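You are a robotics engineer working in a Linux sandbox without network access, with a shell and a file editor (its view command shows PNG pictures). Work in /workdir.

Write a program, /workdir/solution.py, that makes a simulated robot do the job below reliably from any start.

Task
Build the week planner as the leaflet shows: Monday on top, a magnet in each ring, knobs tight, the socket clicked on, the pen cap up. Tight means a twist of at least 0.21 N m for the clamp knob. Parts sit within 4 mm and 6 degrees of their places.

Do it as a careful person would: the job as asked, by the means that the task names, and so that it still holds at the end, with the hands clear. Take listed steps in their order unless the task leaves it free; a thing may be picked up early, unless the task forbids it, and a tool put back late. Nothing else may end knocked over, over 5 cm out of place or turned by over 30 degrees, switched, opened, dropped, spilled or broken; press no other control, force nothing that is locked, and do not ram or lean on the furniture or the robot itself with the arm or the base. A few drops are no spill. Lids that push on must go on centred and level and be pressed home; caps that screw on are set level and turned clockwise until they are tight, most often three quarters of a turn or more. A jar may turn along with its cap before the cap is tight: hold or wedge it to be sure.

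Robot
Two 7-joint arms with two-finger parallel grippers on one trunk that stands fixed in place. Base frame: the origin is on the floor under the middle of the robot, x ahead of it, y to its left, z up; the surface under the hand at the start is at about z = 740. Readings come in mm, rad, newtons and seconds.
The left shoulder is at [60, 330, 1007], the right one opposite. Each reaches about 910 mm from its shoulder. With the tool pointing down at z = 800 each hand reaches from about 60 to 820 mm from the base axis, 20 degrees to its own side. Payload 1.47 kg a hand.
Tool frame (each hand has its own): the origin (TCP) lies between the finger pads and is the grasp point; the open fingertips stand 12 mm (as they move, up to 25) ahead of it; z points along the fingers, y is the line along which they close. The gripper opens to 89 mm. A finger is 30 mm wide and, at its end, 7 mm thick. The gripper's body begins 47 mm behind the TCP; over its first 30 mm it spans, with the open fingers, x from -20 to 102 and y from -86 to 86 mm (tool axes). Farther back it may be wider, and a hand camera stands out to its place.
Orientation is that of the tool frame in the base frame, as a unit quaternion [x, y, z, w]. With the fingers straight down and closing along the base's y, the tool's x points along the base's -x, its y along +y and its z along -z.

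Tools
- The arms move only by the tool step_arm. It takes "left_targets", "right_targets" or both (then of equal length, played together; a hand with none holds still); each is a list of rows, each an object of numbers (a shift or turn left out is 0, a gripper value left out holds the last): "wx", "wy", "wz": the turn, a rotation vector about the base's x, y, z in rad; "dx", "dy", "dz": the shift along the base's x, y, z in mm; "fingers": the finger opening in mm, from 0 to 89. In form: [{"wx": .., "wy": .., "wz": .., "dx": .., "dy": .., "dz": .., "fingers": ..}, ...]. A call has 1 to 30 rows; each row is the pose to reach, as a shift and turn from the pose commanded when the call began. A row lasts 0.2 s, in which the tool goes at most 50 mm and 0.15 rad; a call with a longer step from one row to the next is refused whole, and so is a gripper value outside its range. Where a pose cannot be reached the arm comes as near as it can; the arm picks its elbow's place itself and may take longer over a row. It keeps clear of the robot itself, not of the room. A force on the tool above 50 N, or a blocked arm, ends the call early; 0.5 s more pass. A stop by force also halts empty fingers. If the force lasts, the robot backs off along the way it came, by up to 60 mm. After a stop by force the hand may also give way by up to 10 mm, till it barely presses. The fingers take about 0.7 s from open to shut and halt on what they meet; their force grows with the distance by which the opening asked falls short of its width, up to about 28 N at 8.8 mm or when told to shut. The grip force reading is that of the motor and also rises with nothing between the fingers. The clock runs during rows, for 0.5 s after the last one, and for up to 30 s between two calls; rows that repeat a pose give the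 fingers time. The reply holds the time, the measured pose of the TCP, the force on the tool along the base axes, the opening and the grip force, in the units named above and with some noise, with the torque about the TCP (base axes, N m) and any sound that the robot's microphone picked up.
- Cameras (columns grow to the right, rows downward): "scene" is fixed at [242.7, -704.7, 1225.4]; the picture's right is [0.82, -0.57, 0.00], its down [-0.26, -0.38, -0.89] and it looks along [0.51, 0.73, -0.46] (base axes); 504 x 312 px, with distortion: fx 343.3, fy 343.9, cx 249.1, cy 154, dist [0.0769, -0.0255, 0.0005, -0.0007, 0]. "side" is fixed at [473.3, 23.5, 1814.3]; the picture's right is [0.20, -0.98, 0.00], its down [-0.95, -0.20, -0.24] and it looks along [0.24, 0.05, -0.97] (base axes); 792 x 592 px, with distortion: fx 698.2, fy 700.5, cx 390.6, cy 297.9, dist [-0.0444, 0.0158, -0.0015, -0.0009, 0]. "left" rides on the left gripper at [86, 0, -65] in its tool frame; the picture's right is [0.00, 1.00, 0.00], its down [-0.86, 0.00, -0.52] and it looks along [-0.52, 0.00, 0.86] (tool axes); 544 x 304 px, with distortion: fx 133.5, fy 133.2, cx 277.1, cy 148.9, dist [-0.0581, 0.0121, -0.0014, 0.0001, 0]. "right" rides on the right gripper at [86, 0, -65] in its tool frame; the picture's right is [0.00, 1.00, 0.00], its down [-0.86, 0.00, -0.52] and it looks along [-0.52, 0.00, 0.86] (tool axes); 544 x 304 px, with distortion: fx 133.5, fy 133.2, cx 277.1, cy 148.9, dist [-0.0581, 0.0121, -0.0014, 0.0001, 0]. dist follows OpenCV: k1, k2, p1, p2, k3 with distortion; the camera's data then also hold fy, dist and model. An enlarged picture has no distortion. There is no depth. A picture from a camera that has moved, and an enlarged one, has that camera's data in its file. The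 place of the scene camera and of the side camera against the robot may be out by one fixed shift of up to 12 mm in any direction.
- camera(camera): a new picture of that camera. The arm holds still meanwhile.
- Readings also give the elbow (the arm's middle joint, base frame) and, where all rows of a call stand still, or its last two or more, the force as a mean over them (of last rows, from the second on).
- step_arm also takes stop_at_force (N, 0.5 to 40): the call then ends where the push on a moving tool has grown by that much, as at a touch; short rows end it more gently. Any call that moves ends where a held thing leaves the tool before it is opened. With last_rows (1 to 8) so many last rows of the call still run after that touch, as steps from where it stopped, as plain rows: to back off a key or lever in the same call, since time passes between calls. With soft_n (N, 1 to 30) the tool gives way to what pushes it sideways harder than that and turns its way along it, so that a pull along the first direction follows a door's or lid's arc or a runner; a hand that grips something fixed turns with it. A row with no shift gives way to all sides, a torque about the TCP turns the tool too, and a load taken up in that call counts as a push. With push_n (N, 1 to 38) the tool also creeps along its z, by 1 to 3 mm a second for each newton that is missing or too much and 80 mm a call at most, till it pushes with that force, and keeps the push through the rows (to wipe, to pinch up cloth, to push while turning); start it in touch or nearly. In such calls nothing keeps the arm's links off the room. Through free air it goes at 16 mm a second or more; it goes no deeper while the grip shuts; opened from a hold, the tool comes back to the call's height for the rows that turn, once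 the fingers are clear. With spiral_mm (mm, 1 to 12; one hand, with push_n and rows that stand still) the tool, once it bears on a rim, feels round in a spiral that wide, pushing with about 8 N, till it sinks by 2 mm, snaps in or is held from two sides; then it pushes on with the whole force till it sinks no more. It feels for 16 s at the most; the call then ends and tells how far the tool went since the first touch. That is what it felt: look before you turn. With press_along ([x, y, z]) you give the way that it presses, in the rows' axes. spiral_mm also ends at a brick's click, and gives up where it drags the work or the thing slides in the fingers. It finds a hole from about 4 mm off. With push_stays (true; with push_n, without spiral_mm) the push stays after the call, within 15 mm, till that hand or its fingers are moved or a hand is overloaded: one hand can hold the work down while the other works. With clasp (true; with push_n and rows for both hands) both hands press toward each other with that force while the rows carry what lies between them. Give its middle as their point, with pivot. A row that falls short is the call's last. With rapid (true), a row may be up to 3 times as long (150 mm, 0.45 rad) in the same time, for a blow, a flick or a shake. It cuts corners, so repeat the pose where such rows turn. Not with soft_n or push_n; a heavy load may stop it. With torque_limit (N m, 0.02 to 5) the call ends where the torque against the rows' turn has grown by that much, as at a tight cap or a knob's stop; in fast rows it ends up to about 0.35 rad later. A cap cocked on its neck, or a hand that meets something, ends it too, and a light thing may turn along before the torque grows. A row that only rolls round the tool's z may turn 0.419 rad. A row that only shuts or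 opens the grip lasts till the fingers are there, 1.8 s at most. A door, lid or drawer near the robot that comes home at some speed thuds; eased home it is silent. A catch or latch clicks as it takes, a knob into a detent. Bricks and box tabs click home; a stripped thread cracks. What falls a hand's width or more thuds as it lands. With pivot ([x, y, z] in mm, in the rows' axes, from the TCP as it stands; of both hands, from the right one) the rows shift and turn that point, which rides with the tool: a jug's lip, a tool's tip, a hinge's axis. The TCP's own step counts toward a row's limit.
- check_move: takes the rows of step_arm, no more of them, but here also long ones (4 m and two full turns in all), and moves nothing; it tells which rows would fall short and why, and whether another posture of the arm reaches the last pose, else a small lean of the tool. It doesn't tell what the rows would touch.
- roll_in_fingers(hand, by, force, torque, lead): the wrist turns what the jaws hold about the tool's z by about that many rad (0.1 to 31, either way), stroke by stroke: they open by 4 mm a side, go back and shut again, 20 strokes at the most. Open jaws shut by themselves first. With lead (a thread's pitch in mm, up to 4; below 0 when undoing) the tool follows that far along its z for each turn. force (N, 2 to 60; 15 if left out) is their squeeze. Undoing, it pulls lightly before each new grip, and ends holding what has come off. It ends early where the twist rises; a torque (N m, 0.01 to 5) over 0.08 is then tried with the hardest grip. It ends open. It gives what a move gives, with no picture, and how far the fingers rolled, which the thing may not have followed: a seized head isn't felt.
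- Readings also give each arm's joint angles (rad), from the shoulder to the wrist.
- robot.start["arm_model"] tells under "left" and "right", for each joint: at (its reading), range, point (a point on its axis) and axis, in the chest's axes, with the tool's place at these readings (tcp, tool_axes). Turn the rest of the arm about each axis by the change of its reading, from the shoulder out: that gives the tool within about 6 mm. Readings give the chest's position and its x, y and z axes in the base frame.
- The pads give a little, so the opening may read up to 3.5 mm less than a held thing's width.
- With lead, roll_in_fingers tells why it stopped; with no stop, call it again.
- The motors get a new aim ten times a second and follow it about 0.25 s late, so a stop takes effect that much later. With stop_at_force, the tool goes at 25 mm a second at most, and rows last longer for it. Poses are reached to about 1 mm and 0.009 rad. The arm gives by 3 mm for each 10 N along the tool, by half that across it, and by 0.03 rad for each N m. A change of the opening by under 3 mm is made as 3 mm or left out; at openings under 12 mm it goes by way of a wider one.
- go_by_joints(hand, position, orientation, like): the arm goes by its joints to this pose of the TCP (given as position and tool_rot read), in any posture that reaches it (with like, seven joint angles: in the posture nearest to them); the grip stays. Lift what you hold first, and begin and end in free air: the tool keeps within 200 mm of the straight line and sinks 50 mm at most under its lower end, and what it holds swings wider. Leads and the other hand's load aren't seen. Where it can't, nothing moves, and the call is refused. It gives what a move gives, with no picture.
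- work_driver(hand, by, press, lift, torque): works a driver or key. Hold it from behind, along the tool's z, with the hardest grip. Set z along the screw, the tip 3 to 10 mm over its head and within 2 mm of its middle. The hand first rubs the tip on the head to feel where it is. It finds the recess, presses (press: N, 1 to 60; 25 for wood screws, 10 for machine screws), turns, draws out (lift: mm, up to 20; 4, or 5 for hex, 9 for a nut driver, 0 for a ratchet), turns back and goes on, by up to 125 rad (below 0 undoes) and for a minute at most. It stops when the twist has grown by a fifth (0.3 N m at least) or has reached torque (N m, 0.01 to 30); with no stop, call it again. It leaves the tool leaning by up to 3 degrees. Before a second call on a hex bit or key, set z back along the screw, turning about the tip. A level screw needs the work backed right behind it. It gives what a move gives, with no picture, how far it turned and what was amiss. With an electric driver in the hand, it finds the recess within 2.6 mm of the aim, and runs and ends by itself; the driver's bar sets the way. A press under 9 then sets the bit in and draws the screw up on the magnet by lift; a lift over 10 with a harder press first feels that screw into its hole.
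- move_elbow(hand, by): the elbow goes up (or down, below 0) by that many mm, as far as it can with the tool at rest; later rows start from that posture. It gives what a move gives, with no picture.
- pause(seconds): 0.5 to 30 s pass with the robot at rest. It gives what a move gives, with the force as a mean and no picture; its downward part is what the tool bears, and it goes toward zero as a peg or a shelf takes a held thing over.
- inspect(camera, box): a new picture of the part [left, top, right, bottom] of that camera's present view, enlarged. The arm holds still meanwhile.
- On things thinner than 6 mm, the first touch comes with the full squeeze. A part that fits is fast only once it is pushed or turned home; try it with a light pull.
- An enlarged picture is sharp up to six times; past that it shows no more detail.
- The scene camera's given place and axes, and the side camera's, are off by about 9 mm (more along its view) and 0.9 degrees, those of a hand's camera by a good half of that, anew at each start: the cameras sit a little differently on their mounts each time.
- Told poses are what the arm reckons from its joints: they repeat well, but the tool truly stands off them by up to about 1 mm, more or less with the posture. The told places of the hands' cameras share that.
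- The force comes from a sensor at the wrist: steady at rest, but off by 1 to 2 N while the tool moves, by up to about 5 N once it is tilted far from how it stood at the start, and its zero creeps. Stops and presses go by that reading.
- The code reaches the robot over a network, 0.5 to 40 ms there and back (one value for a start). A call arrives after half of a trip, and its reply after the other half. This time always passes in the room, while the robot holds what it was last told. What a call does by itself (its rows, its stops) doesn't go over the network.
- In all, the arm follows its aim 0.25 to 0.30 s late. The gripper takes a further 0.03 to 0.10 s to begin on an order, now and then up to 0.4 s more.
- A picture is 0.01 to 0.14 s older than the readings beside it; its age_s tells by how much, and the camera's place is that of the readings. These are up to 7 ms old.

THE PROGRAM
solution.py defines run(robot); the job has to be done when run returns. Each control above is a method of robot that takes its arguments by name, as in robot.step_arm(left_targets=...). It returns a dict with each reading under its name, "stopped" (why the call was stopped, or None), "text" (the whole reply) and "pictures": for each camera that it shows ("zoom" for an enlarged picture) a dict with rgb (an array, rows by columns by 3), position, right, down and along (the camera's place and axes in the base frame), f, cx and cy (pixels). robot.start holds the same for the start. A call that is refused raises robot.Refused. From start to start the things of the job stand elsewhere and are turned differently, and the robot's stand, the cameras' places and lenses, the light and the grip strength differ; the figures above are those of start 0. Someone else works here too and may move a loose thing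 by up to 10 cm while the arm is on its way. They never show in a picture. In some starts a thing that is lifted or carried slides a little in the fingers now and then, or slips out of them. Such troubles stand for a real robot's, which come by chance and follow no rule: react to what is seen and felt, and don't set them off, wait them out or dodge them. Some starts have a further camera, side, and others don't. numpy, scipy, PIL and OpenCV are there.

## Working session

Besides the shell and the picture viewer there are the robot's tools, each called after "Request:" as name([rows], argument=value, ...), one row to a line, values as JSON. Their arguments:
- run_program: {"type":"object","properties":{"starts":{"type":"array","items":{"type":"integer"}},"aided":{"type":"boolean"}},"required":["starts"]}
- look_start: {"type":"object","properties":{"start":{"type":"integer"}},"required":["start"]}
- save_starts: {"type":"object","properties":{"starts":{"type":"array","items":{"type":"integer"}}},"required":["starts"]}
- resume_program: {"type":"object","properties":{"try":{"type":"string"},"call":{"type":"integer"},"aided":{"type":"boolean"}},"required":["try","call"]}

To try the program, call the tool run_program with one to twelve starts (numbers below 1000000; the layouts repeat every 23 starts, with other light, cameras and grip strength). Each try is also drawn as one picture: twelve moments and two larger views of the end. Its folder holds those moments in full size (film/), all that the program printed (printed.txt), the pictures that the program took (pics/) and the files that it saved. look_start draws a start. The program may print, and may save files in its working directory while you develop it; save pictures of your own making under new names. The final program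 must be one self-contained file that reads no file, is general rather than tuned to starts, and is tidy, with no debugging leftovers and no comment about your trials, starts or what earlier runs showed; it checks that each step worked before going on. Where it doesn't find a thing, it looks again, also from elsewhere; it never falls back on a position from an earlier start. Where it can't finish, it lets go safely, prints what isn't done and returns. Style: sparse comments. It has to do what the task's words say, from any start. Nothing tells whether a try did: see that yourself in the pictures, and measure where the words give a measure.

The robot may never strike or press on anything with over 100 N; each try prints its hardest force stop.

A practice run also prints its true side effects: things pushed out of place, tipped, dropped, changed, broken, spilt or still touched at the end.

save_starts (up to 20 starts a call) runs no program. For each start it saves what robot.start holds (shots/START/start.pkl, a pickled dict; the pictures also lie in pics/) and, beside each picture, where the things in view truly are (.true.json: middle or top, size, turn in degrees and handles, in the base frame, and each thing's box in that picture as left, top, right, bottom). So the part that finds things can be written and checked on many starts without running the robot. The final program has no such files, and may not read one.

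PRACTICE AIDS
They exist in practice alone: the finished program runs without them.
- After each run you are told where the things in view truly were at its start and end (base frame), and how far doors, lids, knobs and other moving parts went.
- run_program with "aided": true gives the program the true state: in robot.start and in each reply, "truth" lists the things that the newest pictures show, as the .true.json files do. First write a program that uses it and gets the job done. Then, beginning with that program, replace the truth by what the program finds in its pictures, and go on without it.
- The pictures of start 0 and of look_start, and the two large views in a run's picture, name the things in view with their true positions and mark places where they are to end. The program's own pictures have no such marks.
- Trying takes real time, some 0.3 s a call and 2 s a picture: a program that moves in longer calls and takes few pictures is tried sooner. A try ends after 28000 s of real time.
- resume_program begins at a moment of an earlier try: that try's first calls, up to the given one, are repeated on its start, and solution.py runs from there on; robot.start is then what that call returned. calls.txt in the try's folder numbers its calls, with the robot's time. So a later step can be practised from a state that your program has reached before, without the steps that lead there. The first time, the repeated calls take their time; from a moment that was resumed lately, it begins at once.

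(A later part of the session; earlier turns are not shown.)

```bash
cd /workdir && ls && wc -l src/*.py && cat src/i_job.py
```

```text
bak
build.sh
cfg.json
cfg.py
core0.py
core1.py
d2.sh
dev.py
dims.py
dry.py
dry_hooks.py
ed.py
ev.sh
fitbase.py
fitbase2.py
fitfinger.py
kin.py
last.sh
layouts.pkl
lib.py
mg.sh
mk.sh
mklay.py
mont.py
p2.sh
pics
pics.py
probes
runs
shots
show.py
slides.py
solution.py
sq
src
start0
t1.py
t10.py
t11.py
t12.py
t13.py
t14.py
t15.py
t16.py
t2.py
t20.py
t21.py
t22.py
t23.py
t24.py
t25.py
t3.py
t4.py
t5.py
t6.py
t7.py
t8.py
t9.py
tmp
   198 src/a_geometry.py
   160 src/b_arm.py
   200 src/c_vision.py
   232 src/d_kit.py
   343 src/e_motion.py
   133 src/f_survey.py
   145 src/g_plan.py
   509 src/h_handling.py
   262 src/i_job.py
  2182 total


# ---------------------------------------------------------------- the job

KNOB_TORQUE, MAGNET_PRESS, SOCKET_PRESS = 0.3, 1.2, 40.0
MAGNET_GOES = ((2.4, 0.25), (2.6, 0.22), (2.8, 0.18), (3.0, 0.12), (3.3, 0.1), (3.7, 0.05), (4.0, 0.05))
SIDES = (('right', 1), ('left', -1))


class Job(Handler):
    def __init__(self, robot):
        super().__init__(Room(robot))
        self.base, self.rail = Part('base', base_kind()), Part('head rail', rail_kind())
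        self.posts = self.several('post', post_kind(), 2)
        self.strips = [Part(f'{day} strip', strip_kind(colour)) for day, colour in DAYS.items()]
        self.knobs, self.magnets = self.several('knob', knob_kind(), 2), self.several('magnet', magnet_kind(), 5)
        self.eraser, self.socket = Part('eraser', eraser_kind()), Part('socket', socket_kind())
        self.pen = Part('pen', pen_kind())
        self.rings, self.sag = {}, 4.0
        self.room.parts = [self.base, self.rail, *self.posts, *self.strips, self.pen, self.socket, *self.magnets,
                           self.eraser, *self.knobs]

    @staticmethod
    def several(name, kind, count):
        return [Part(name, kind) for _ in range(count)]

    def place_base(self):
        """Draws the base near and squares it, so that both hands reach all of the finished planner."""
        base = self.base
        small = [*self.magnets, *self.knobs, self.socket, self.eraser]
        fixed = Boxes.join([self.room.boxes([base, *small]), self.room.fixtures['rack'], self.room.fixtures['leaflet']])
        zone = Boxes.spanning([(-140, 140), (-66, 60), (0, 40)])

        def in_the_way(T):
            return [part for part in small if part.pose is not None and zone.at(T).clearance(part.boxes) < 10]

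        def cost(T):
            squeeze = 30 - base.shape.boxes.at(T).clearance(fixed)
            stretch = max(np.hypot(T[0, 3] - 40, abs(T[1, 3]) + 210) - 644, 0)
            return len(in_the_way(T)) + abs(T[0, 3] - 624) / 30 + abs(T[1, 3]) / 80 + (squeeze / 12) ** 2 + stretch

        goal = min((frame((x, y, TABLE), about(Z, -90)) for x in range(616, 641, 8) for y in range(-20, 130, 8)), key=cost)
        self.reserved = Boxes.spanning([(-150, 150), (-75, 200), (0, 40)]).at(goal)
        for part in in_the_way(goal):
            self.move_aside(part)
        spot = Spot([goal], 35 * Z)
        if not Planner(self.room, base).direct(self.here(base), spot):
            ways = [(base.centre[0] - 690) * np.array([-1, slope, 0]) for slope in (0, -0.2, 0.2, -0.4, 0.4)]
            way = max(ways, key=lambda way: min(base.boxes.at(frame(s * way)).clearance(fixed, 20) for s in (0.3, 0.6, 1)))
            self.reserved = Boxes.join([self.reserved, zone.at(base.pose)])
            for part in in_the_way(shifted(base.pose, way)):
                self.move_aside(part)
            self.rake(way)
        self.set_down(base, self.bring(base, spot))

    def rake(self, way):
        """Drags the base nearer with the fingertips hooked behind its ridge."""
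        base, opening = self.base, 60
        for pitch, arm in itertools.product((30, 40, 50), self.room.arms):
            R, behind = tool_axes(90, pitch), 45 + 13 * np.tan(np.radians(pitch))
            hook = frame((0, behind, RIDGE_TOP - 13) - R @ (-16, 0, fingertip(opening)), R)
            tool, obstacles = base.pose @ hook, arm.obstacles()
            poses = [shifted(tool, 50 * Z), tool, shifted(tool, way)]
            if gripper_boxes(opening).at(tool).clearance(obstacles) > 2 and len(arm.postures(poses, obstacles)[1]):
                self.make_way(arm.other, base.centre)
                arm.travel(poses[0], poses[1:], opening=opening)
                self.look_at(arm, base)
                if not arm.line(base.pose @ hook, 5, stop_at_force=6):
                    arm.shift(way, 8, stop_at_force=20)
                arm.shift(5 * base.pose[:3, 1])
                arm.shift(50 * Z)
                base.put(shifted(base.pose, way))
                return self.survey()
        raise Trouble('the base is out of reach')

    def site(self, x, y, z, R=np.eye(3)):
        return self.base.pose @ frame((x, y, z), R)

    def fit_in(self, part, goal, depth, **options):
        if part.is_at(goal, 3):
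            return part.put(part.pose, self.base)
        berth = self.insert(part, goal, depth, **options)
        self.let_go(part, berth, self.base)
        self.confirm(berth.arm.other, part)

    def stand_post(self, side):
        goal = self.site(side * HOLE_X, RIDGE_Y, POST_FOOT, about(Z, 90 + 90 * side))
        self.fit_in(self.nearest(self.posts, goal[:3, 3]), goal, RIDGE_TOP - POST_FOOT)

    def slide_strip(self, level):
        height = RIDGE_TOP + level * STRIP_HEIGHT
        self.fit_in(self.strips[level], self.site(0, RIDGE_Y, height), POST_FOOT + POST_BODY - height)

    def lay_rail(self):
        self.fit_in(self.rail, self.site(0, RIDGE_Y, POST_FOOT + POST_BODY), POST_LENGTH - POST_BODY)

    def screw_knob(self, side):
        """Sets a knob on its stud, centres the fingers on it and turns it till it is tight."""
        goal = self.site(side * STUD_X, RIDGE_Y, RAIL_TOP)
        knob, depth = self.nearest(self.knobs, goal[:3, 3]), POST_FOOT + POST_LENGTH - RAIL_TOP
        berth = self.insert(knob, goal, depth, lambda hold: hold.tool[2, 2] < -0.999, slack=depth - 3.5)
        arm = berth.arm
        self.park(arm.other)
        knob.put(knob.pose, self.base)
        arm.grip(berth.opening)
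        axis = Sighting(knob.kind, knob.pose, [self.view_of(arm, knob)], (1.5, 1.5, 0.3, 0.3, 0.3, 0)).pose[:2, 3]
        knob.put(berth.pose, self.base)
        for _ in range(9):
            centred = frame((*axis, goal[2, 3] + 5 + fingertip(30)), tool_axes(heading(arm.aim[:3, 0]), 0))
            arm.line(centred, 5, stop_at_force=8)
            reply = self.room.call('roll_in_fingers', hand=arm.hand, by=8.5, torque=KNOB_TORQUE, lead=1.25)['text']
            arm.aim = arm.pose
            if 'rose to the torque' in reply or 'shut on nothing' in reply:
                break
        self.let_go(knob, berth, self.base)
        if 'shut on nothing' in reply:
            knob.put(None)
            raise Trouble('the knob has fallen off')
        if 'rose to the torque' not in reply:
            raise DeadEnd('the knob does not get tight')
        self.confirm(arm, knob)

    def nearest(self, parts, point):
        loose = [part for part in parts if part.pose is not None and not part.rides(self.base)]
        if not loose:
            raise Trouble(f'no {parts[0].name} is to be seen')
        return min(loose, key=lambda part: np.linalg.norm(part.centre - point))

    def find_rings(self):
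        """Looks at the planner from the front for where the rings are printed."""
        arm, faces = self.room.left, [placed(strip.pose, strip.kind.inner[:20]) for strip in self.strips]
        self.make_way(arm.other, self.base.centre)
        self.watch(arm, np.vstack(faces), self.base.pose[:3, 1], self.strips)
        view = self.view_on_site(arm, None, np.vstack([grown(strip, strip.pose, 15) for strip in self.strips]))
        places = np.arange(-85, 85, 0.5)
        centres = np.array([[(x, -3, STRIP_HEIGHT / 2 + z) for x in places] for z in np.arange(-2, 2.1, 0.5)])
        for level, strip in enumerate(self.strips):
            def light(radius):
                points = placed(strip.pose, circle(radius, 0)[:, [0, 2, 1]] + centres.reshape(-1, 1, 3))
                return sample(view.image, view.project(points)).sum(2)

            contrast = np.percentile(np.minimum(light(10), light(14)) / light(12), 35, axis=1)
            contrast = contrast.reshape(centres.shape[:2]).max(0) - 1
            x = places[contrast.argmax()]
            if contrast.max() < 0.02 + contrast[np.abs(places - x) > 4].max():
                raise Trouble(f'the ring on the {strip.name} is not to be seen')
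            self.rings[level] = frame((x, -3, STRIP_HEIGHT / 2), about(X, 90))
        for level, strip in enumerate(self.strips):
            strip.shape.loop(placed(self.rings[level], circle(12, 0)), -Y).done()

    def stick_magnet(self, level):
        """Sets a magnet on its ring; one that settles off the middle is plucked off and set again."""
        strip, ring = self.strips[level], self.strips[level].pose @ self.rings[level]
        magnet, out, around = self.nearest(self.magnets, ring[:3, 3]), ring[:3, 2], placed(ring, circle(70, 0))
        spot = Spot([ring @ spin for spin in magnet.kind.spins[6::12]], 35 * out, lambda hold: hold.tool[2, 2] < -0.95)
        berth = self.bring(magnet, spot)
        arm, seat = berth.arm, inverse(strip.pose) @ berth.pose
        for allowed, least in MAGNET_GOES:
            self.follow_base(arm, magnet, around)
            self.touch_on(magnet, strip.pose @ seat)
            magnet.put(strip.pose @ seat, self.base)
            arm.grip(berth.opening)
            views, ring = [self.follow_base(arm, magnet, around)], strip.pose @ self.rings[level]
            sighting = Sighting(magnet.kind, ring, views, (3, 3, 0.7, 0.5, 0.5, 0), ring[:3, :3])
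            seen, miss = sighting.quality > least, flattened((sighting.pose - ring)[:3, 3], out)
            self.sag = np.clip(self.sag - seen * miss[2] / 3, 2, 7)
            if seen and np.linalg.norm(miss) < allowed:
                return arm.line(backed(arm.aim), 20)
            magnet.put(shifted(magnet.pose, seen * miss))
            arm.shift(flattened((magnet.pose @ magnet.hold.tool - arm.aim)[:3, 3], out), 5, stop_at_force=5)
            arm.grip(4)
            if not magnet.hold.fits(arm.width):
                self.let_go(magnet, berth)
                magnet.put(None)
                raise Trouble('the magnet has fallen off')
            magnet.put(magnet.pose, arm)
            arm.shift(9 * out, 30)
        raise DeadEnd('the magnet does not stay in its ring')

    def touch_on(self, magnet, seat):
        """Touches a held magnet to its strip, eases the pressure and lifts it by as much as it may sag once let go."""
        arm, out = magnet.carrier, seat[:3, 2]
        arm.line(shifted(seat @ inverse(magnet.offset), 6 * out), 8, stop_at_force=3)
        arm.creep(-out, MAGNET_PRESS, arm.weigh()[0])
        arm.shift(1.2 * out)
        arm.shift(self.sag * Z, 1.5)

    def stow_eraser(self):
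        self.fit_in(self.eraser, self.site(*POCKET, POCKET_FLOOR), PLATE_TOP - POCKET_FLOOR)

    def fit_socket(self):
        socket, goal, snaps = self.socket, self.site(*SOCKET_STUD, PLATE_TOP), self.room.snaps
        if not socket.is_at(goal, 8):
            berth = self.insert(socket, goal, 8, slack=7.3)
            if self.room.snaps == snaps and (socket.pose - goal)[2, 3] < 2:
                berth.arm.shift(berth.spot.lift, 8)
                socket.regrip(socket.pose @ socket.kind.lookalikes[1])
                raise Trouble('the socket is upside down')
            self.let_go(socket, berth, self.base)
        self.confirm(self.click_socket(), socket)

    def click_socket(self):
        """Presses the socket home with a fingertip on either side of its rim; tells which arm did."""
        top, opening, snaps = self.site(*SOCKET_STUD, SOCKET_TOP), 15, self.room.snaps
        for pitch, roll, arm in itertools.product((15, 25, 35), (0, 180), self.room.arms[::-1]):
            R = tool_axes(90, pitch) @ about(Z, roll)
            edge = np.array([16 if roll else -16, 0, fingertip(opening)])
            tool, obstacles = top @ frame(-R @ edge, R), arm.obstacles([self.socket])
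            poses = [backed(shifted(tool, 15 * Z), 40), shifted(tool, 15 * Z), shifted(tool, -10 * Z)]
            if gripper_boxes(opening).at(tool).clearance(obstacles) > 8 and len(arm.postures(poses, obstacles)[1]):
                break
        else:
            raise DeadEnd('no hand can press on the socket')
        self.make_way(arm.other, top[:3, 3])
        arm.travel(poses[0], poses[1:], opening=opening)
        arm.line(poses[1], 10)
        rest = arm.weigh()[0]
        arm.line(tool, 3, stop_at_force=4)
        for _ in range(45):
            force, height = arm.wrench[0] - rest, (arm.pose - tool)[2, 3]
            home = self.room.snaps > snaps or force[2] > SOCKET_PRESS and height < 1.5
            if home or force[2] > SOCKET_PRESS or height < -5:
                break
            arm.shift(np.r_[0.15 * force[:2], -1.5])
        arm.line(poses[1], 5)
        arm.line(poses[0])
        arm.grip(60)
        if height < -5:
            self.socket.put(None)
        if not home:
            raise Trouble('the socket has not clicked on')
        return arm

    def stand_pen(self):
        self.fit_in(self.pen, self.site(*SOCKET_STUD, PEN_FLOOR), SOCKET_TOP - PEN_FLOOR)

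    def steps(self):
        yield 'finding the parts', self.start
        yield 'placing the base', self.place_base
        yield from ((f'the {name} post', self.stand_post, side) for name, side in SIDES)
        yield from ((f'the {day} strip', self.slide_strip, level) for level, day in enumerate(DAYS))
        yield 'the head rail', self.lay_rail
        yield from ((f'the {name} knob', self.screw_knob, side) for name, side in SIDES)
        yield 'finding the rings', self.find_rings
        yield from ((f'the {day} magnet', self.stick_magnet, level) for level, day in reversed(list(enumerate(DAYS))))
        yield 'the eraser', self.stow_eraser
        yield 'the socket', self.fit_socket
        yield 'the pen', self.stand_pen


def run(robot):
    job = Job(robot)
    steps = list(job.steps())
    try:
        while steps:
            job.attempt(*steps[0][1:])
            steps.pop(0)
        print('The week planner is built.')
    except (Trouble, DeadEnd) as reason:
        print(f'Stopped, as {reason}. Not done: ' + ', '.join(name for name, *_ in steps) + '.')
    finally:
        job.stand_clear()
```

```bash
cd /workdir && cat probes/p21.py && cat mk.sh build.sh mg.sh
```

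```text
def trials(job, level, plan):
    strip = job.strips[level]; ring = strip.pose @ job.rings[level]
    magnet, out = job.nearest(job.magnets, ring[:3, 3]), ring[:3, 2]
    spot = Spot([ring @ spin for spin in magnet.kind.spins[6::12]], 35 * out, lambda hold: hold.tool[2, 2] < -0.95)
    berth = job.bring(magnet, spot); arm, seat = berth.arm, inverse(strip.pose) @ berth.pose
    job.follow_base(arm, magnet, placed(ring, circle(70, 0))); seated = strip.pose @ seat @ inverse(magnet.offset)
    def F(): return (arm.wrench - rest)[0]
    def st(): d = (arm.pose - seated)[:3, 3]; return '%.1f,%.1f:%.1f,%.1f' % (d @ out, d[2], F() @ out, F()[2])
    def P(gap, slope): return shifted(seated, gap * out + slope * (2.5 - gap) * Z)
    for how, slope in plan:
        if time.time() - T0 > 1300: break
        arm.line(P(8, slope), 8); rest = arm.weigh(); rec = []
        if how == 'step':
            arm.line(P(5.5, slope))
            for k in range(1, 14):
                arm.line(P(5.5 - 0.8 * k, slope)); rec.append(st())
                if F() @ out > 1.2 or F()[2] < -0.5: break
        else:
            arm.line(P(0.7, slope), how); rec.append(st())
        arm.shift(0.6 * Z + 0.8 * out * (F() @ out > 0.5)); rec = rec[-3:] + ['up', st()]
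        on = F()[2] < -0.4 - max(F() @ out, 0)
        if on:
            rec.append('down'); peak = 0
            for k in range(12):
                arm.shift(-0.7 * Z); rec.append('%.1f' % F()[2]); peak = max(peak, F()[2])
                if peak > 1.5 and F()[2] < 0.6: break
        for k in range(12):
            if F() @ out > 1.2: break
            arm.shift(-0.8 * out)
        d = (arm.pose - seated)[:3, 3] @ out + 0.4; seated = shifted(seated, d * out)
        say('TRIAL', level, how, slope, 'ON' if on else '--', *rec, 'd%.1f' % d)
        if arm.width < 10: say('TRIAL lost'); break
    arm.line(P(8, 0), 8); arm.line(P(35, 0), 10); job.put_away(arm, magnet)
#!/bin/bash
# mk.sh [@run:call] "stmt"... : dev build with the steps inlined (EXTRA=probe files)
cd /workdir; python3 cfg.py "$@"; echo "CFG = $(python3 -c "import json;print(json.load(open('cfg.json')))")" > tmp/cfg_inline.py
./build.sh probes/log.py probes/drop.py probes/p19.py $EXTRA tmp/cfg_inline.py
#!/bin/bash
# usage: build.sh [extra dev files...]
cd /workdir
cat src/*.py "$@" > solution.py
(cd /workdir/tmp && python3 -c "import runpy; runpy.run_path('/workdir/solution.py')['run']") && wc -l solution.py
#!/bin/bash
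grep -hE "MAGNET|TROUBLE|CRASH|~.*force" -A1 runs/$1*/dev.txt | grep -E "MAGNET|TROUBLE|CRASH|~.*force|see magnet" | cut -c1-170 | ./sq | sed 's/^[^ ]* //;s/ s 0.*mm [0-9.]* d/ d/;s/see magnet \[[0-9]*\]\(.*\]\) \[.*/@\1/;s/base true/b/;s/ t0$//;s/MAGNET//' | tr '\n' '#' | sed 's/#@/ |/g' | tr '#' '\n'
```

```bash
cd /workdir && cat src/b_arm.py && cat probes/p19.py && cat probes/log.py
```

```text
# ---------------------------------------------------------------- the arms

class Trouble(Exception):
    """A step did not go as planned, and may be tried again."""


class DeadEnd(Exception):
    """A step has failed for good."""


def finger_advance(opening):
    return np.sqrt(55 ** 2 - (opening / 2 - 9) ** 2) - 42.04


def fingertip(opening):
    return 11.5 + finger_advance(opening)


def gripper_boxes(opening):
    a, tip = opening / 2, fingertip(opening)
    finger = np.array([[(-16, 16), (a, a + 7), (tip - 42, tip)],
                       [(-8.5, 8.5), (a + 7, a + 14.5), (tip - 45, tip - 8)],
                       [(-14.5, 14.5), (min(a + 3, 14), a + 18), (-47, min(tip - 38, -36 if a > 25 else 0))],
                       [(-7, 7), (a + 14, a + 32), (-60, tip - 42)],
                       [(-7, 7), (a + 14, 57 + 0.34 * opening), (-85, tip - 54)]])
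    body = [[(-24, 24), (-53, 53), (-80, -45)], [(-36, 36), (-53, 53), (-150, -80)],
            [(-59, -30), (-25, 25), (-120, -78)], [(70, 111), (-16, 16), (-100, -58)],
            [(36, 80), (-7, 7), (-125, -85)]]
    return Boxes.spanning(np.concatenate([finger, finger * [[1], [-1], [1]], body]))


def finger_outline(opening):
    """Edges of the two fingers that the hand's own camera sees against the table."""
    lines = [((15.91, 6.9, -2 if opening > 70 else 1), (15.91, 6.9, 7.5), X, Y),
             ((15.18, 2.6, 10.21), (15.18, 6.2, 10.21), X, Z), ((-10, 0, 10.54), (10, 0, 10.54), -Y, Z),
             ((-14.53, 0, -25), (-14.53, 0, 6), -Y, -X)]
    if opening < 70:
        lines.append(((8.07, 13.79, -18), (8.07, 13.79, -4), X, Y))
    if opening < 30:
        lines.append(((5.51, 9, 2.82), (5.51, 12, 2.82), X, Z))
    shape, offset = Shape(1.0), np.array([0, opening / 2, finger_advance(opening)])
    for (a, b, n1, n2), mirror in itertools.product(lines, ([1, 1, 1], [1, -1, 1])):
        shape.line((a + offset) * mirror, (b + offset) * mirror, n1 * mirror, n2 * mirror)
    return shape.done()


def spin(axis, angles):
    """Rotation matrices about one axis, for an array of angles."""
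    K, angles = np.cross(np.eye(3), axis), np.asarray(angles)[..., None, None]
    return np.eye(3) + np.sin(angles) * K + (1 - np.cos(angles)) * (K @ K)


class Chain:
    """Kinematics of one arm, kept as it stands with all joints at zero."""

    def __init__(self, model, chest):
        self.points, self.axes = placed(chest, model['point']), unit(np.array(model['axis'])) @ chest[:3, :3].T
        self.tool = chest @ frame(model['tcp'], Rotation.from_matrix(np.array(model['tool_axes']).T).as_matrix())
        self.tool, self.points, self.axes = (v[0] for v in self.forward(-np.array(model['at']))[:3])
        self.limits = np.array(model['range']) + [0.1, -0.1]
        self.limits[3, 0], self.limits[5] = 0.72, np.clip(self.limits[5], -1.45, 2.3)
        shoulder, elbow, wrist = self.points[[1, 3, 5]]
        flange = placed(self.tool, [0, 0, -150])
        self.balls = [(2, (shoulder + elbow) / 2, 70), (3, elbow, 70), (3, wrist - [-30, 0, 260], 65),
                      (4, wrist - [0, 0, 170], 62), (4, wrist - [0, 0, 85], 68), (4, wrist, 72),
                      (5, flange - [0, 0, 95], 62), (5, flange - [0, 0, 35], 50)]

    def forward(self, q):
        """For rows of joint angles: tool poses, joint points, joint axes and the links' motions."""
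        q = np.atleast_2d(q)
        G, links = np.tile(np.eye(4), (len(q), 1, 1)), []
        for point, axis, angles in zip(self.points, self.axes, q.T):
            step = np.tile(np.eye(4), (len(q), 1, 1))
            step[:, :3, :3] = spin(axis, angles)
            step[:, :3, 3] = point - step[:, :3, :3] @ point
            G = G @ step
            links.append(G)
        links = np.stack(links, 1)
        points = np.einsum('njab,jb->nja', links[..., :3, :3], self.points) + links[..., :3, 3]
        return G @ self.tool, points, np.einsum('njab,jb->nja', links[..., :3, :3], self.axes), links

    def jacobians(self, q):
        T, points, axes, _ = self.forward(q)
        return T, np.concatenate([np.cross(axes, T[:, None, :3, 3] - points) / 300, axes], 2).transpose(0, 2, 1)

    def agility(self, q):
        return np.linalg.svd(self.jacobians(q)[1], compute_uv=False)[:, -1]

    def spheres(self, links):
        centres = [links[:, i, :3, :3] @ centre + links[:, i, :3, 3] for i, centre, _ in self.balls]
        return np.stack(centres, 1), np.array([radius for _, _, radius in self.balls])

    def postures(self, T):
        """All postures that give this tool pose, in closed form over a range of the last joint."""
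        signs = np.sign(self.axes @ (Y + Z))
        shoulder, elbow, wrist = self.points[[1, 3, 5]]
        last = np.linspace(*self.limits[6], 120)
        G = T @ inverse(self.tool)
        R6 = G[:3, :3] @ spin(self.axes[6], -last)
        span = placed(G, self.points[6]) + R6 @ (wrist - self.points[6]) - shoulder
        upper, fore = elbow - shoulder, wrist - elbow
        a, b = np.linalg.norm(upper), np.linalg.norm(fore)
        bend = (np.sum(span ** 2, 1) - a * a - b * b) / (2 * a * b)
        q4 = np.arccos(np.clip(bend, -1, 1)) + np.arctan2(upper[0], upper[2]) - np.arctan2(fore[0], fore[2])
        R4 = spin(Y, q4)
        u, u0, hinge = unit(span), unit(upper + R4 @ fore), R6[:, :, 1]
        lead, tilt = np.sum(R4[:, :, 2] * u0, 1), np.sum(hinge * u, 1)
        m0, e = unit(R4[:, :, 2] - lead[:, None] * u0), unit(hinge - tilt[:, None] * u)
        swivel = -lead * tilt / np.sqrt(np.maximum((1 - lead ** 2) * (1 - tilt ** 2), 1e-12))
        found = []
        for side, fold in itertools.product((1, -1), repeat=2):
            m = swivel[:, None] * e + side * np.sqrt(np.maximum(1 - swivel ** 2, 0))[:, None] * np.cross(u, e)
            R3 = np.stack([u, m, np.cross(u, m)], 2) @ np.stack([u0, m0, np.cross(u0, m0)], 1)
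            M = (R3 @ R4).transpose(0, 2, 1) @ R6
            q = np.c_[np.arctan2(fold * R3[:, 1, 2], fold * R3[:, 0, 2]), fold * np.arccos(np.clip(R3[:, 2, 2], -1, 1)),
                      np.arctan2(fold * R3[:, 2, 1], -fold * R3[:, 2, 0]), q4, np.arctan2(-M[:, 0, 1], M[:, 1, 1]),
                      np.arctan2(-M[:, 2, 0], M[:, 2, 2]), last * signs[6]] * signs
            q[:, 5] = (q[:, 5] + 2) % (2 * np.pi) - 2
            found.append(q[(np.abs(bend) < 1) & (np.abs(swivel) < 1) & (self.margins(q) > 0)])
        return np.vstack(found)

    def margins(self, q):
        return np.minimum(q - self.limits[:, 0], self.limits[:, 1] - q).min(-1)

    def follow(self, q, poses):
        """Where rows of postures get to when the tool runs through the poses; and whether they manage."""
        q, good, trail = np.array(q), np.ones(len(q), bool), []
        for goal in poses:
            for _ in range(3):
                T, J = self.jacobians(q)
                error = np.c_[(goal[:3, 3] - T[:, :3, 3]) / 300,
                              turn_vector(goal[:3, :3] @ T[:, :3, :3].transpose(0, 2, 1))]
                Jt = J.transpose(0, 2, 1)
                q = q + (Jt @ np.linalg.solve(J @ Jt + 2e-4 * np.eye(6), error[..., None]))[..., 0]
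            good &= (np.linalg.norm(error, axis=1) < 0.004) & (self.margins(q) > 0.005)
            trail.append(q)
        return np.stack(trail, 1), good

    def nudged(self, q, points):
        """The postures, changed as little as may be to bring the TCP to the points."""
        for _ in range(5):
            T, J = self.jacobians(q)
            q = q + (np.linalg.pinv(J[:, :3]) @ np.clip((points - T[:, :3, 3]) / 300, -0.5, 0.5)[..., None])[..., 0]
        return q

    def discomfort(self, q):
        elbow = self.forward(q)[1][:, 3] - self.points[1]
        inward = -elbow[:, 1] * np.sign(self.points[1, 1])
        return (0.25 / (self.agility(q) + 0.01) + 0.15 / (self.margins(q).clip(0) + 0.08)
                + (np.maximum(120 - elbow[:, 2], 0) / 120) ** 2 + (np.maximum(inward - 60, 0) / 110) ** 2
                + 0.3 * np.maximum(np.abs(q[:, 0]) - 1.2, 0) + 0.3 * np.maximum(np.abs(q[:, 2]) - 1.5, 0))


def between(A, B, step=25.0, degrees=6.0):
    """Evenly spaced poses on the straight way from A, ending with B."""
    shift, twist = B[:3, 3] - A[:3, 3], turn_vector(B[:3, :3] @ A[:3, :3].T)
    count = int(np.ceil(max(np.linalg.norm(shift) / step, np.degrees(np.linalg.norm(twist)) / degrees, 1e-6)))
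    return [frame(A[:3, 3] + s * shift, turn(s * twist) @ A[:3, :3]) for s in np.arange(1, count + 1) / count]
import json
_creep = Arm.creep
def creep(self, way, force, rest):
    a, f = self.aim, (rest - self.wrench[0]) @ way; _creep(self, way, force, rest); CREEP.append('%.1fN+%.1f' % (f, (self.aim - a)[:3, 3] @ way))
Arm.creep, CREEP = creep, []
_touch = Job.touch_on
def touch_on(self, magnet, seat):
    arm = magnet.carrier; f = arm.wrench[0]; _touch(self, magnet, seat)
    CREEP.append('sag %.1f F%s at%s' % (self.sag, (arm.wrench[0] - f).round(1), (magnet.pose - seat)[:3, 3].round(1)))
    if time.time() - T0 > LIMIT[0]: raise RuntimeError('time')
Job.touch_on, LIMIT = touch_on, [1e9]
_follow = Handler.follow_base
def follow(self, arm, part, points):
    v = _follow(self, arm, part, points)
    if CREEP:
        level = min(self.rings, key=lambda l: abs(self.strips[l].centre[2] - part.centre[2])); ring = self.strips[level].pose @ self.rings[level]; t = ''
        m, s = (min((t for t in TRUTH.get('things', []) if w in t['name']), key=lambda t: np.linalg.norm(t['centre'] - ring[:3, 3]), default=None) for w in ('magnet', 'strip'))
        if m and s: t = f"{((m['centre'] - ring[:3, 3]) - (s['centre'] - self.strips[level].centre)).round(1)} t{m['tilt']}"
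        say('  MAGNET', level, *CREEP, t, 'base', truly(self.base)); CREEP.clear()
    return v
Handler.follow_base = follow
def fussy(n, limit):
    global MAGNET_GOES; LIMIT[0] = limit
    MAGNET_GOES = ((0, 0.25),) * n + MAGNET_GOES
_click = Job.click_socket
def click(self):
    rec = []
    def c(*a, **k): r = Room.call(self.room, *a, **k); rec.append(max((a.wrench[0][2], a.pose[2, 3]) for a in self.room.arms)); return r
    self.room.call = c
    try: return _click(self)
    finally: del self.room.call; say('  socket', self.room.snaps, ' '.join('%.0f:%.1f' % (f, z - TABLE) for f, z in rec if f > 3))
Job.click_socket = click
def crash(): say('CRASH', ' | '.join(l.strip() for l in traceback.format_exc().split('\n') if '~~' not in l and '^^' not in l)[-500:])
def main(robot):
    global Job
    cfg = CFG
    job = make_job(robot, cfg.get('resume')); N = int(os.getcwd().split('start')[-1]); S = list(job.steps()); attempt = job.attempt
    def logged(step, *a):
        i = next(i for i, s in enumerate(S) if s[1:] == (step, *a))
        say('STEP', i, S[i][0], 't', round(job.room.readings['t']), 'real', round(time.time() - T0)); attempt(step, *a); checkpoint(job, '')
    job.attempt = logged
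    def go(*ix):
        for i in ix: job.attempt(*S[i][1:])
    def whole(first=0):
        global Job
        real, Job, job.steps = Job, lambda robot: job, lambda: S[first:]
        try: src_run(robot)
        finally: Job = real
        say('END t', round(job.room.readings['t']), 'real', round(time.time() - T0))
    def once(*ix):
        for i in ix:
            try: S[i][1](*S[i][2:])
            except (Trouble, DeadEnd): [job.free_hand(a) for a in job.room.arms]
    def tolerant(first=0):
        for i in range(first, len(S)):
            try: go(i)
            except (Trouble, DeadEnd) as e:
                say('FAILED', i, e); print('FAILED', i, e)
                if i < 10: break
                job.recover()
        job.stand_clear(); say('END t', round(job.room.readings['t']), 'real', round(time.time() - T0))
    for line in cfg['steps']:
        try: exec(line, dict(globals(), job=job, N=N, go=go, whole=whole, tolerant=tolerant, once=once))
        except Exception: crash()


import pickle, os, time, traceback
LOG = []
_out = open('dev.txt', 'w')
np.set_printoptions(suppress=True, linewidth=200, precision=2, legacy='1.25')
CALLS = [0]
def say(*a):
    print(f'[{CALLS[0]}]', *a, file=_out); _out.flush()
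def xyz(T): return np.r_[T[:3,3],np.degrees(turn_vector(T[:3,:3]))]
_call = Room.call
def call(self, control, **k):
    try: r = _call(self, control, **k)
    except Trouble as e:
        say('REFUSED', control, {a: np.round(b, 2) for a, b in k.items() if a in ('position', 'like')}, self.readings.get(k.get('hand', 'left') + '_joint angles'), str(e)[:200]); CALLS[0] += 1; raise
    CALLS[0] += 1
    if r.get('truth') and control == 'inspect': TRUTH['things'] = r['truth']['things'] if isinstance(r['truth'], dict) else r['truth']
    extra = [l for l in r['text'].split('\n') if not l.startswith(('t:', 'left_', 'right_', 'chest', 'left joints', 'right joints')) and 'joints allow' not in l and 'stops so far' not in l] if control not in ('inspect', 'camera') else []
    if (r.get('stopped') or extra) and not (len(extra) == 1 and 'as much as was asked' in extra[0]): say('  ~', control, ' | '.join(extra).replace('the force on the tool changed by as much as was asked; the commanded pose now lies on the row\'s line, as far along as the tool got', 'TOUCH')[:300])
    return r
Room.call = call
_picture = Arm.picture
def picture(self, points=None, least=91):
    v = _picture(self, points, least); v.index = len(LOG)
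    if len(LOG) > 20: settle(LOG[-20])
    LOG.append(dict(rgb=cv2.imencode('.jpg', np.ascontiguousarray(v.rgb), [cv2.IMWRITE_JPEG_QUALITY, 97, cv2.IMWRITE_JPEG_SAMPLING_FACTOR, cv2.IMWRITE_JPEG_SAMPLING_FACTOR_444])[1].tobytes(), f=v.f, cx=v.centre[0], cy=v.centre[1], pose=v.pose, tool=self.pose, hand=self.hand, w=self.width, tag=TAG[0], mount=self.mount, white=self.white, call=CALLS[0], fits=[], view=v))
    return v
Arm.picture = picture
_sighting = Sighting.__init__
def sighting(self, kind, guess, views, sigma, *a, **k):
    _sighting(self, kind, guess, views, sigma, *a, **k)
    if not QUIET[0]:
        name = NAMES.get(id(kind))
        for v in views: LOG[v.index]['fits'].append((name, guess, self.pose, sigma, a))
        say('  see', name, [v.index for v in views], 'q %.2f s %.2f n %d mm %.2f' % (self.quality, self.fit.score, self.fit.count, self.mismatch), 'd', placed(self.pose, kind.shape.middle) - placed(guess, kind.shape.middle), np.degrees(turn_vector(self.pose[:3,:3] @ guess[:3,:3].T)))
Sighting.__init__ = sighting
QUIET, NAMES, TAG = [False], {}, ['']
_identify = Handler.identify
def identify(self, parts, former, views):
    QUIET[0] = True; t0 = time.time()
    lost = [p for p in parts if p.pose is None]
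    try: return _identify(self, parts, former, views)
    finally:
        QUIET[0] = False
        say('found', views[0].index, views[-1].index, round(time.time() - t0, 1), '; '.join(f'{p.name[:4]} ' + ('MISSING' if p.pose is None else str(p.centre.round().astype(int))) for p in lost))
Handler.identify = identify
_examine = Handler.examine
def examine(self, part):
    a, t0 = part.pose, time.time(); FALLEN.clear(); _examine(self, part)
    for s in FALLEN:
        for v in s.views: LOG[v.index]['fits'].append((NAMES.get(id(part.kind)), a, s.pose, None, ()))
        was = part.pose; part.put(s.pose)
        say('EXAMINE', part.name, was is not None, part.centre.round(), 'up', part.pose[2, :3].round(2), 'moved', np.round(gap(a, part.pose)), 'q', [round(s.quality, 2)], [v.index for v in s.views], truly(part), 'mm %.2f %.0fs' % (s.mismatch, time.time() - t0)); part.put(was)
FALLEN, _fallen = [], fallen_sighting
def fallen_sighting(*a): FALLEN.append(_fallen(*a)); return FALLEN[-1]
Handler.examine = examine
_gone = Handler.gone
def gone(self, part, views):
    QUIET[0] = True
    try: return _gone(self, part, views)
    finally: QUIET[0] = False
Handler.gone = gone
def traced(cls, name, show):
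    f = getattr(cls, name)
    def g(self, *a, **k):
        t0 = time.time(); r = f(self, *a, **k); say(name, show(self, r, *a), '%.1fs' % (time.time() - t0)); return r
    setattr(cls, name, g)
def pose_words(T):
    z = T[:3, 2]; return f'{T[:3,3].round().astype(int)} z{z.round(2)} x{T[:3,0].round(1)}'
def leg_words(legs): return ' + '.join(f'{l.take.arm.hand} c{l.cost:.1f} h{l.take.hold.tool[:3,3].round()} o{l.take.opening} {pose_words(l.take.pose @ l.take.grasp)} -> {pose_words(l.leave.pose @ l.leave.grasp)}' for l in legs) or 'NONE'
traced(Planner, 'relay', lambda s, r, *a: s.part.name + ' ' + leg_words(r)); traced(Planner, 'handover', lambda s, r, *a: s.part.name + ' ' + leg_words(r))
_take = Handler.take
def take(self, part, leg):
    say('TAKE', part.name, leg_words([leg])); _take(self, part, leg); say('  held', leg.take.arm.width, truly(part))
Handler.take = take
TRUTH = {}
def truly(part):
    word = part.name.split()[-1]
    things = [t for t in TRUTH.get('things', []) if word in t['name']]
    if not things or part.pose is None: return ''
    mid = np.array([0, 0, 20.]) if word == 'base' else part.shape.middle
    c = placed(part.pose, mid); t = min(things, key=lambda t: np.linalg.norm(t['centre'] - c))
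    return f"true{(t['centre'] - c).round(1)} y{t['yaw']:.0f} t{t['tilt']}"
_lower = Handler.lower
def lower(part, goal, *a, **k):
    arm = part.carrier; _line = arm.line; rec = []
    def line(T, *a, **k):
        s = _line(T, *a, **k); rec.append((xyz(inverse(goal) @ part.pose), arm.wrench)); return s
    arm.line = line
    try: return _lower(part, goal, *a, **k)
    finally:
        del arm.line
        rest = rec[0][1]; W = np.array([(w - rest).ravel() for _, w in rec[1:]])
        say('  lower end', rec[-1][0].round(1), 'F', W[-1].round(1), 'steps', len(rec), 'maxlat %.1f maxT %.2f' % (np.abs(W[:, :2]).max(), np.abs(W[:, 3:]).max()), 'Fz', ' '.join('%.0f:%.0f' % (p[2], (w[0] - rest[0]) @ goal[:3, 2]) for p, w in rec[2:] if abs((w[0] - rest[0]) @ goal[:3, 2]) > 1))
Handler.lower = staticmethod(lower)
_line_up = Handler.line_up
def line_up(self, part, seat):
    r = _line_up(self, part, seat); say('  lined', r, truly(part), 'base', truly(self.base)); return r
Handler.line_up = line_up
_confirm = Handler.confirm
def confirm(self, arm, part):
    try: return _confirm(self, arm, part)
    finally: say('  CONFIRM', part.name, truly(part), 'base', truly(self.base))
Handler.confirm = confirm
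_fit = Fit.__init__
def fit(self, shots, guess, sigma, *a, **k):
    _fit(self, shots, guess, sigma, *a, **k)
    if shots[0][0].spacing == 2.5:
        v = shots[0][1]; c = k.get('pivot'); c = guess[:3, 3] if c is None else c
        LOG[v.index]['built'] = ({k: x for k, x in vars(shots[0][0]).items() if k not in ('boxes', 'rows')}, self.pose)
        say('  site', v.index, 'q %.2f n %d' % (self.score, self.count), 'd', placed(self.pose @ inverse(guess), c) - c, np.degrees(turn_vector(self.pose[:3,:3] @ guess[:3,:3].T)), 'eye', v.eye.round())
Fit.__init__ = fit
_trouble = Trouble.__init__
def trouble(self, *a): _trouble(self, *a); say('TROUBLE', str(self)[:150])
Trouble.__init__ = trouble
def settle(p):
    v = p.pop('view', None)
    if v: p['blockers'] = vars(v.blockers); p['pose2'] = v.pose; p['shade'] = v.shade
def save():
    for p in LOG: settle(p)
    pickle.dump(LOG, open('log.pkl', 'wb'))
def cube(c, r): return np.array(c) + r * np.array(list(itertools.product((-1, 1), repeat=3)))
def plain(job, v):
    if isinstance(v, Part): return ('@part', job.room.parts.index(v))
    if isinstance(v, Arm): return ('@arm', v.hand)
    if isinstance(v, Boxes): return ('@boxes', vars(v))
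    if isinstance(v, Hold): return ('@hold', vars(v))
    if isinstance(v, dict): return {k: plain(job, x) for k, x in v.items()}
    if isinstance(v, list): return [plain(job, x) for x in v]
    return v
def live(job, v):
    if isinstance(v, tuple) and len(v) == 2 and isinstance(v[0], str) and v[0][0] == '@':
        return job.room.parts[v[1]] if v[0] == '@part' else getattr(job.room, v[1]) if v[0] == '@arm' else Hold(**v[1]) if v[0] == '@hold' else Boxes(**v[1])
    if isinstance(v, dict): return {k: live(job, x) for k, x in v.items()}
    if isinstance(v, list): return [live(job, x) for x in v]
    return v
def state(job):
    drop = ('room', 'robot', 'kind', 'shape', 'chain', 'lens', 'readings', 'arms', 'steps', 'attempt')
    return [(o, {k: v for k, v in vars(o).items() if k not in drop}) for o in [job, job.room, *job.room.arms, *job.room.parts]]
def checkpoint(job, name):
    st = {k: v for k, v in START[0].items() if k != 'truth'}; st['pictures'] = {h: dict(st['pictures'][h], rgb=np.zeros(st['pictures'][h]['rgb'].shape[:2] + (0,))) for h in ('left', 'right')}
    pickle.dump((CALLS[0], st, {k: v for k, v in job.room.readings.items() if k not in ('pictures', 'truth')}, [plain(job, d) for o, d in state(job)]), open(f'ck_{CALLS[0]}.pkl', 'wb'))
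    pass
START, T0 = [None], time.time()
def make_job(robot, resume=None):
    if resume:
        CALLS[0], st, readings, states = pickle.load(open(f'/workdir/runs/{resume[0]}/ck_{resume[1]}.pkl', 'rb'))
        class Shim:
            start = st
            def __getattr__(s, n): return getattr(robot, n)
        job = Job(Shim()); START[0] = st
        job.room.readings.update(readings); job.room.readings.update(robot.start)
        for (o, _), d in zip(state(job), states): vars(o).update(live(job, d))
    else:
        job = Job(robot); START[0] = robot.start
    NAMES.update({id(p.kind): i for i, p in enumerate(job.room.parts)}); NAMES.update({id(p.kind): p.name.split()[-1] if 'strip' not in p.name else p.kind.colour for p in job.room.parts})
    return job
src_run = run
def run(robot):
    try: main(robot)
    except Exception: say('CRASH', ' | '.join(l.strip() for l in traceback.format_exc().split('\n') if '~~' not in l and '^^' not in l)[-700:]); print('crash')
    finally: save()
```

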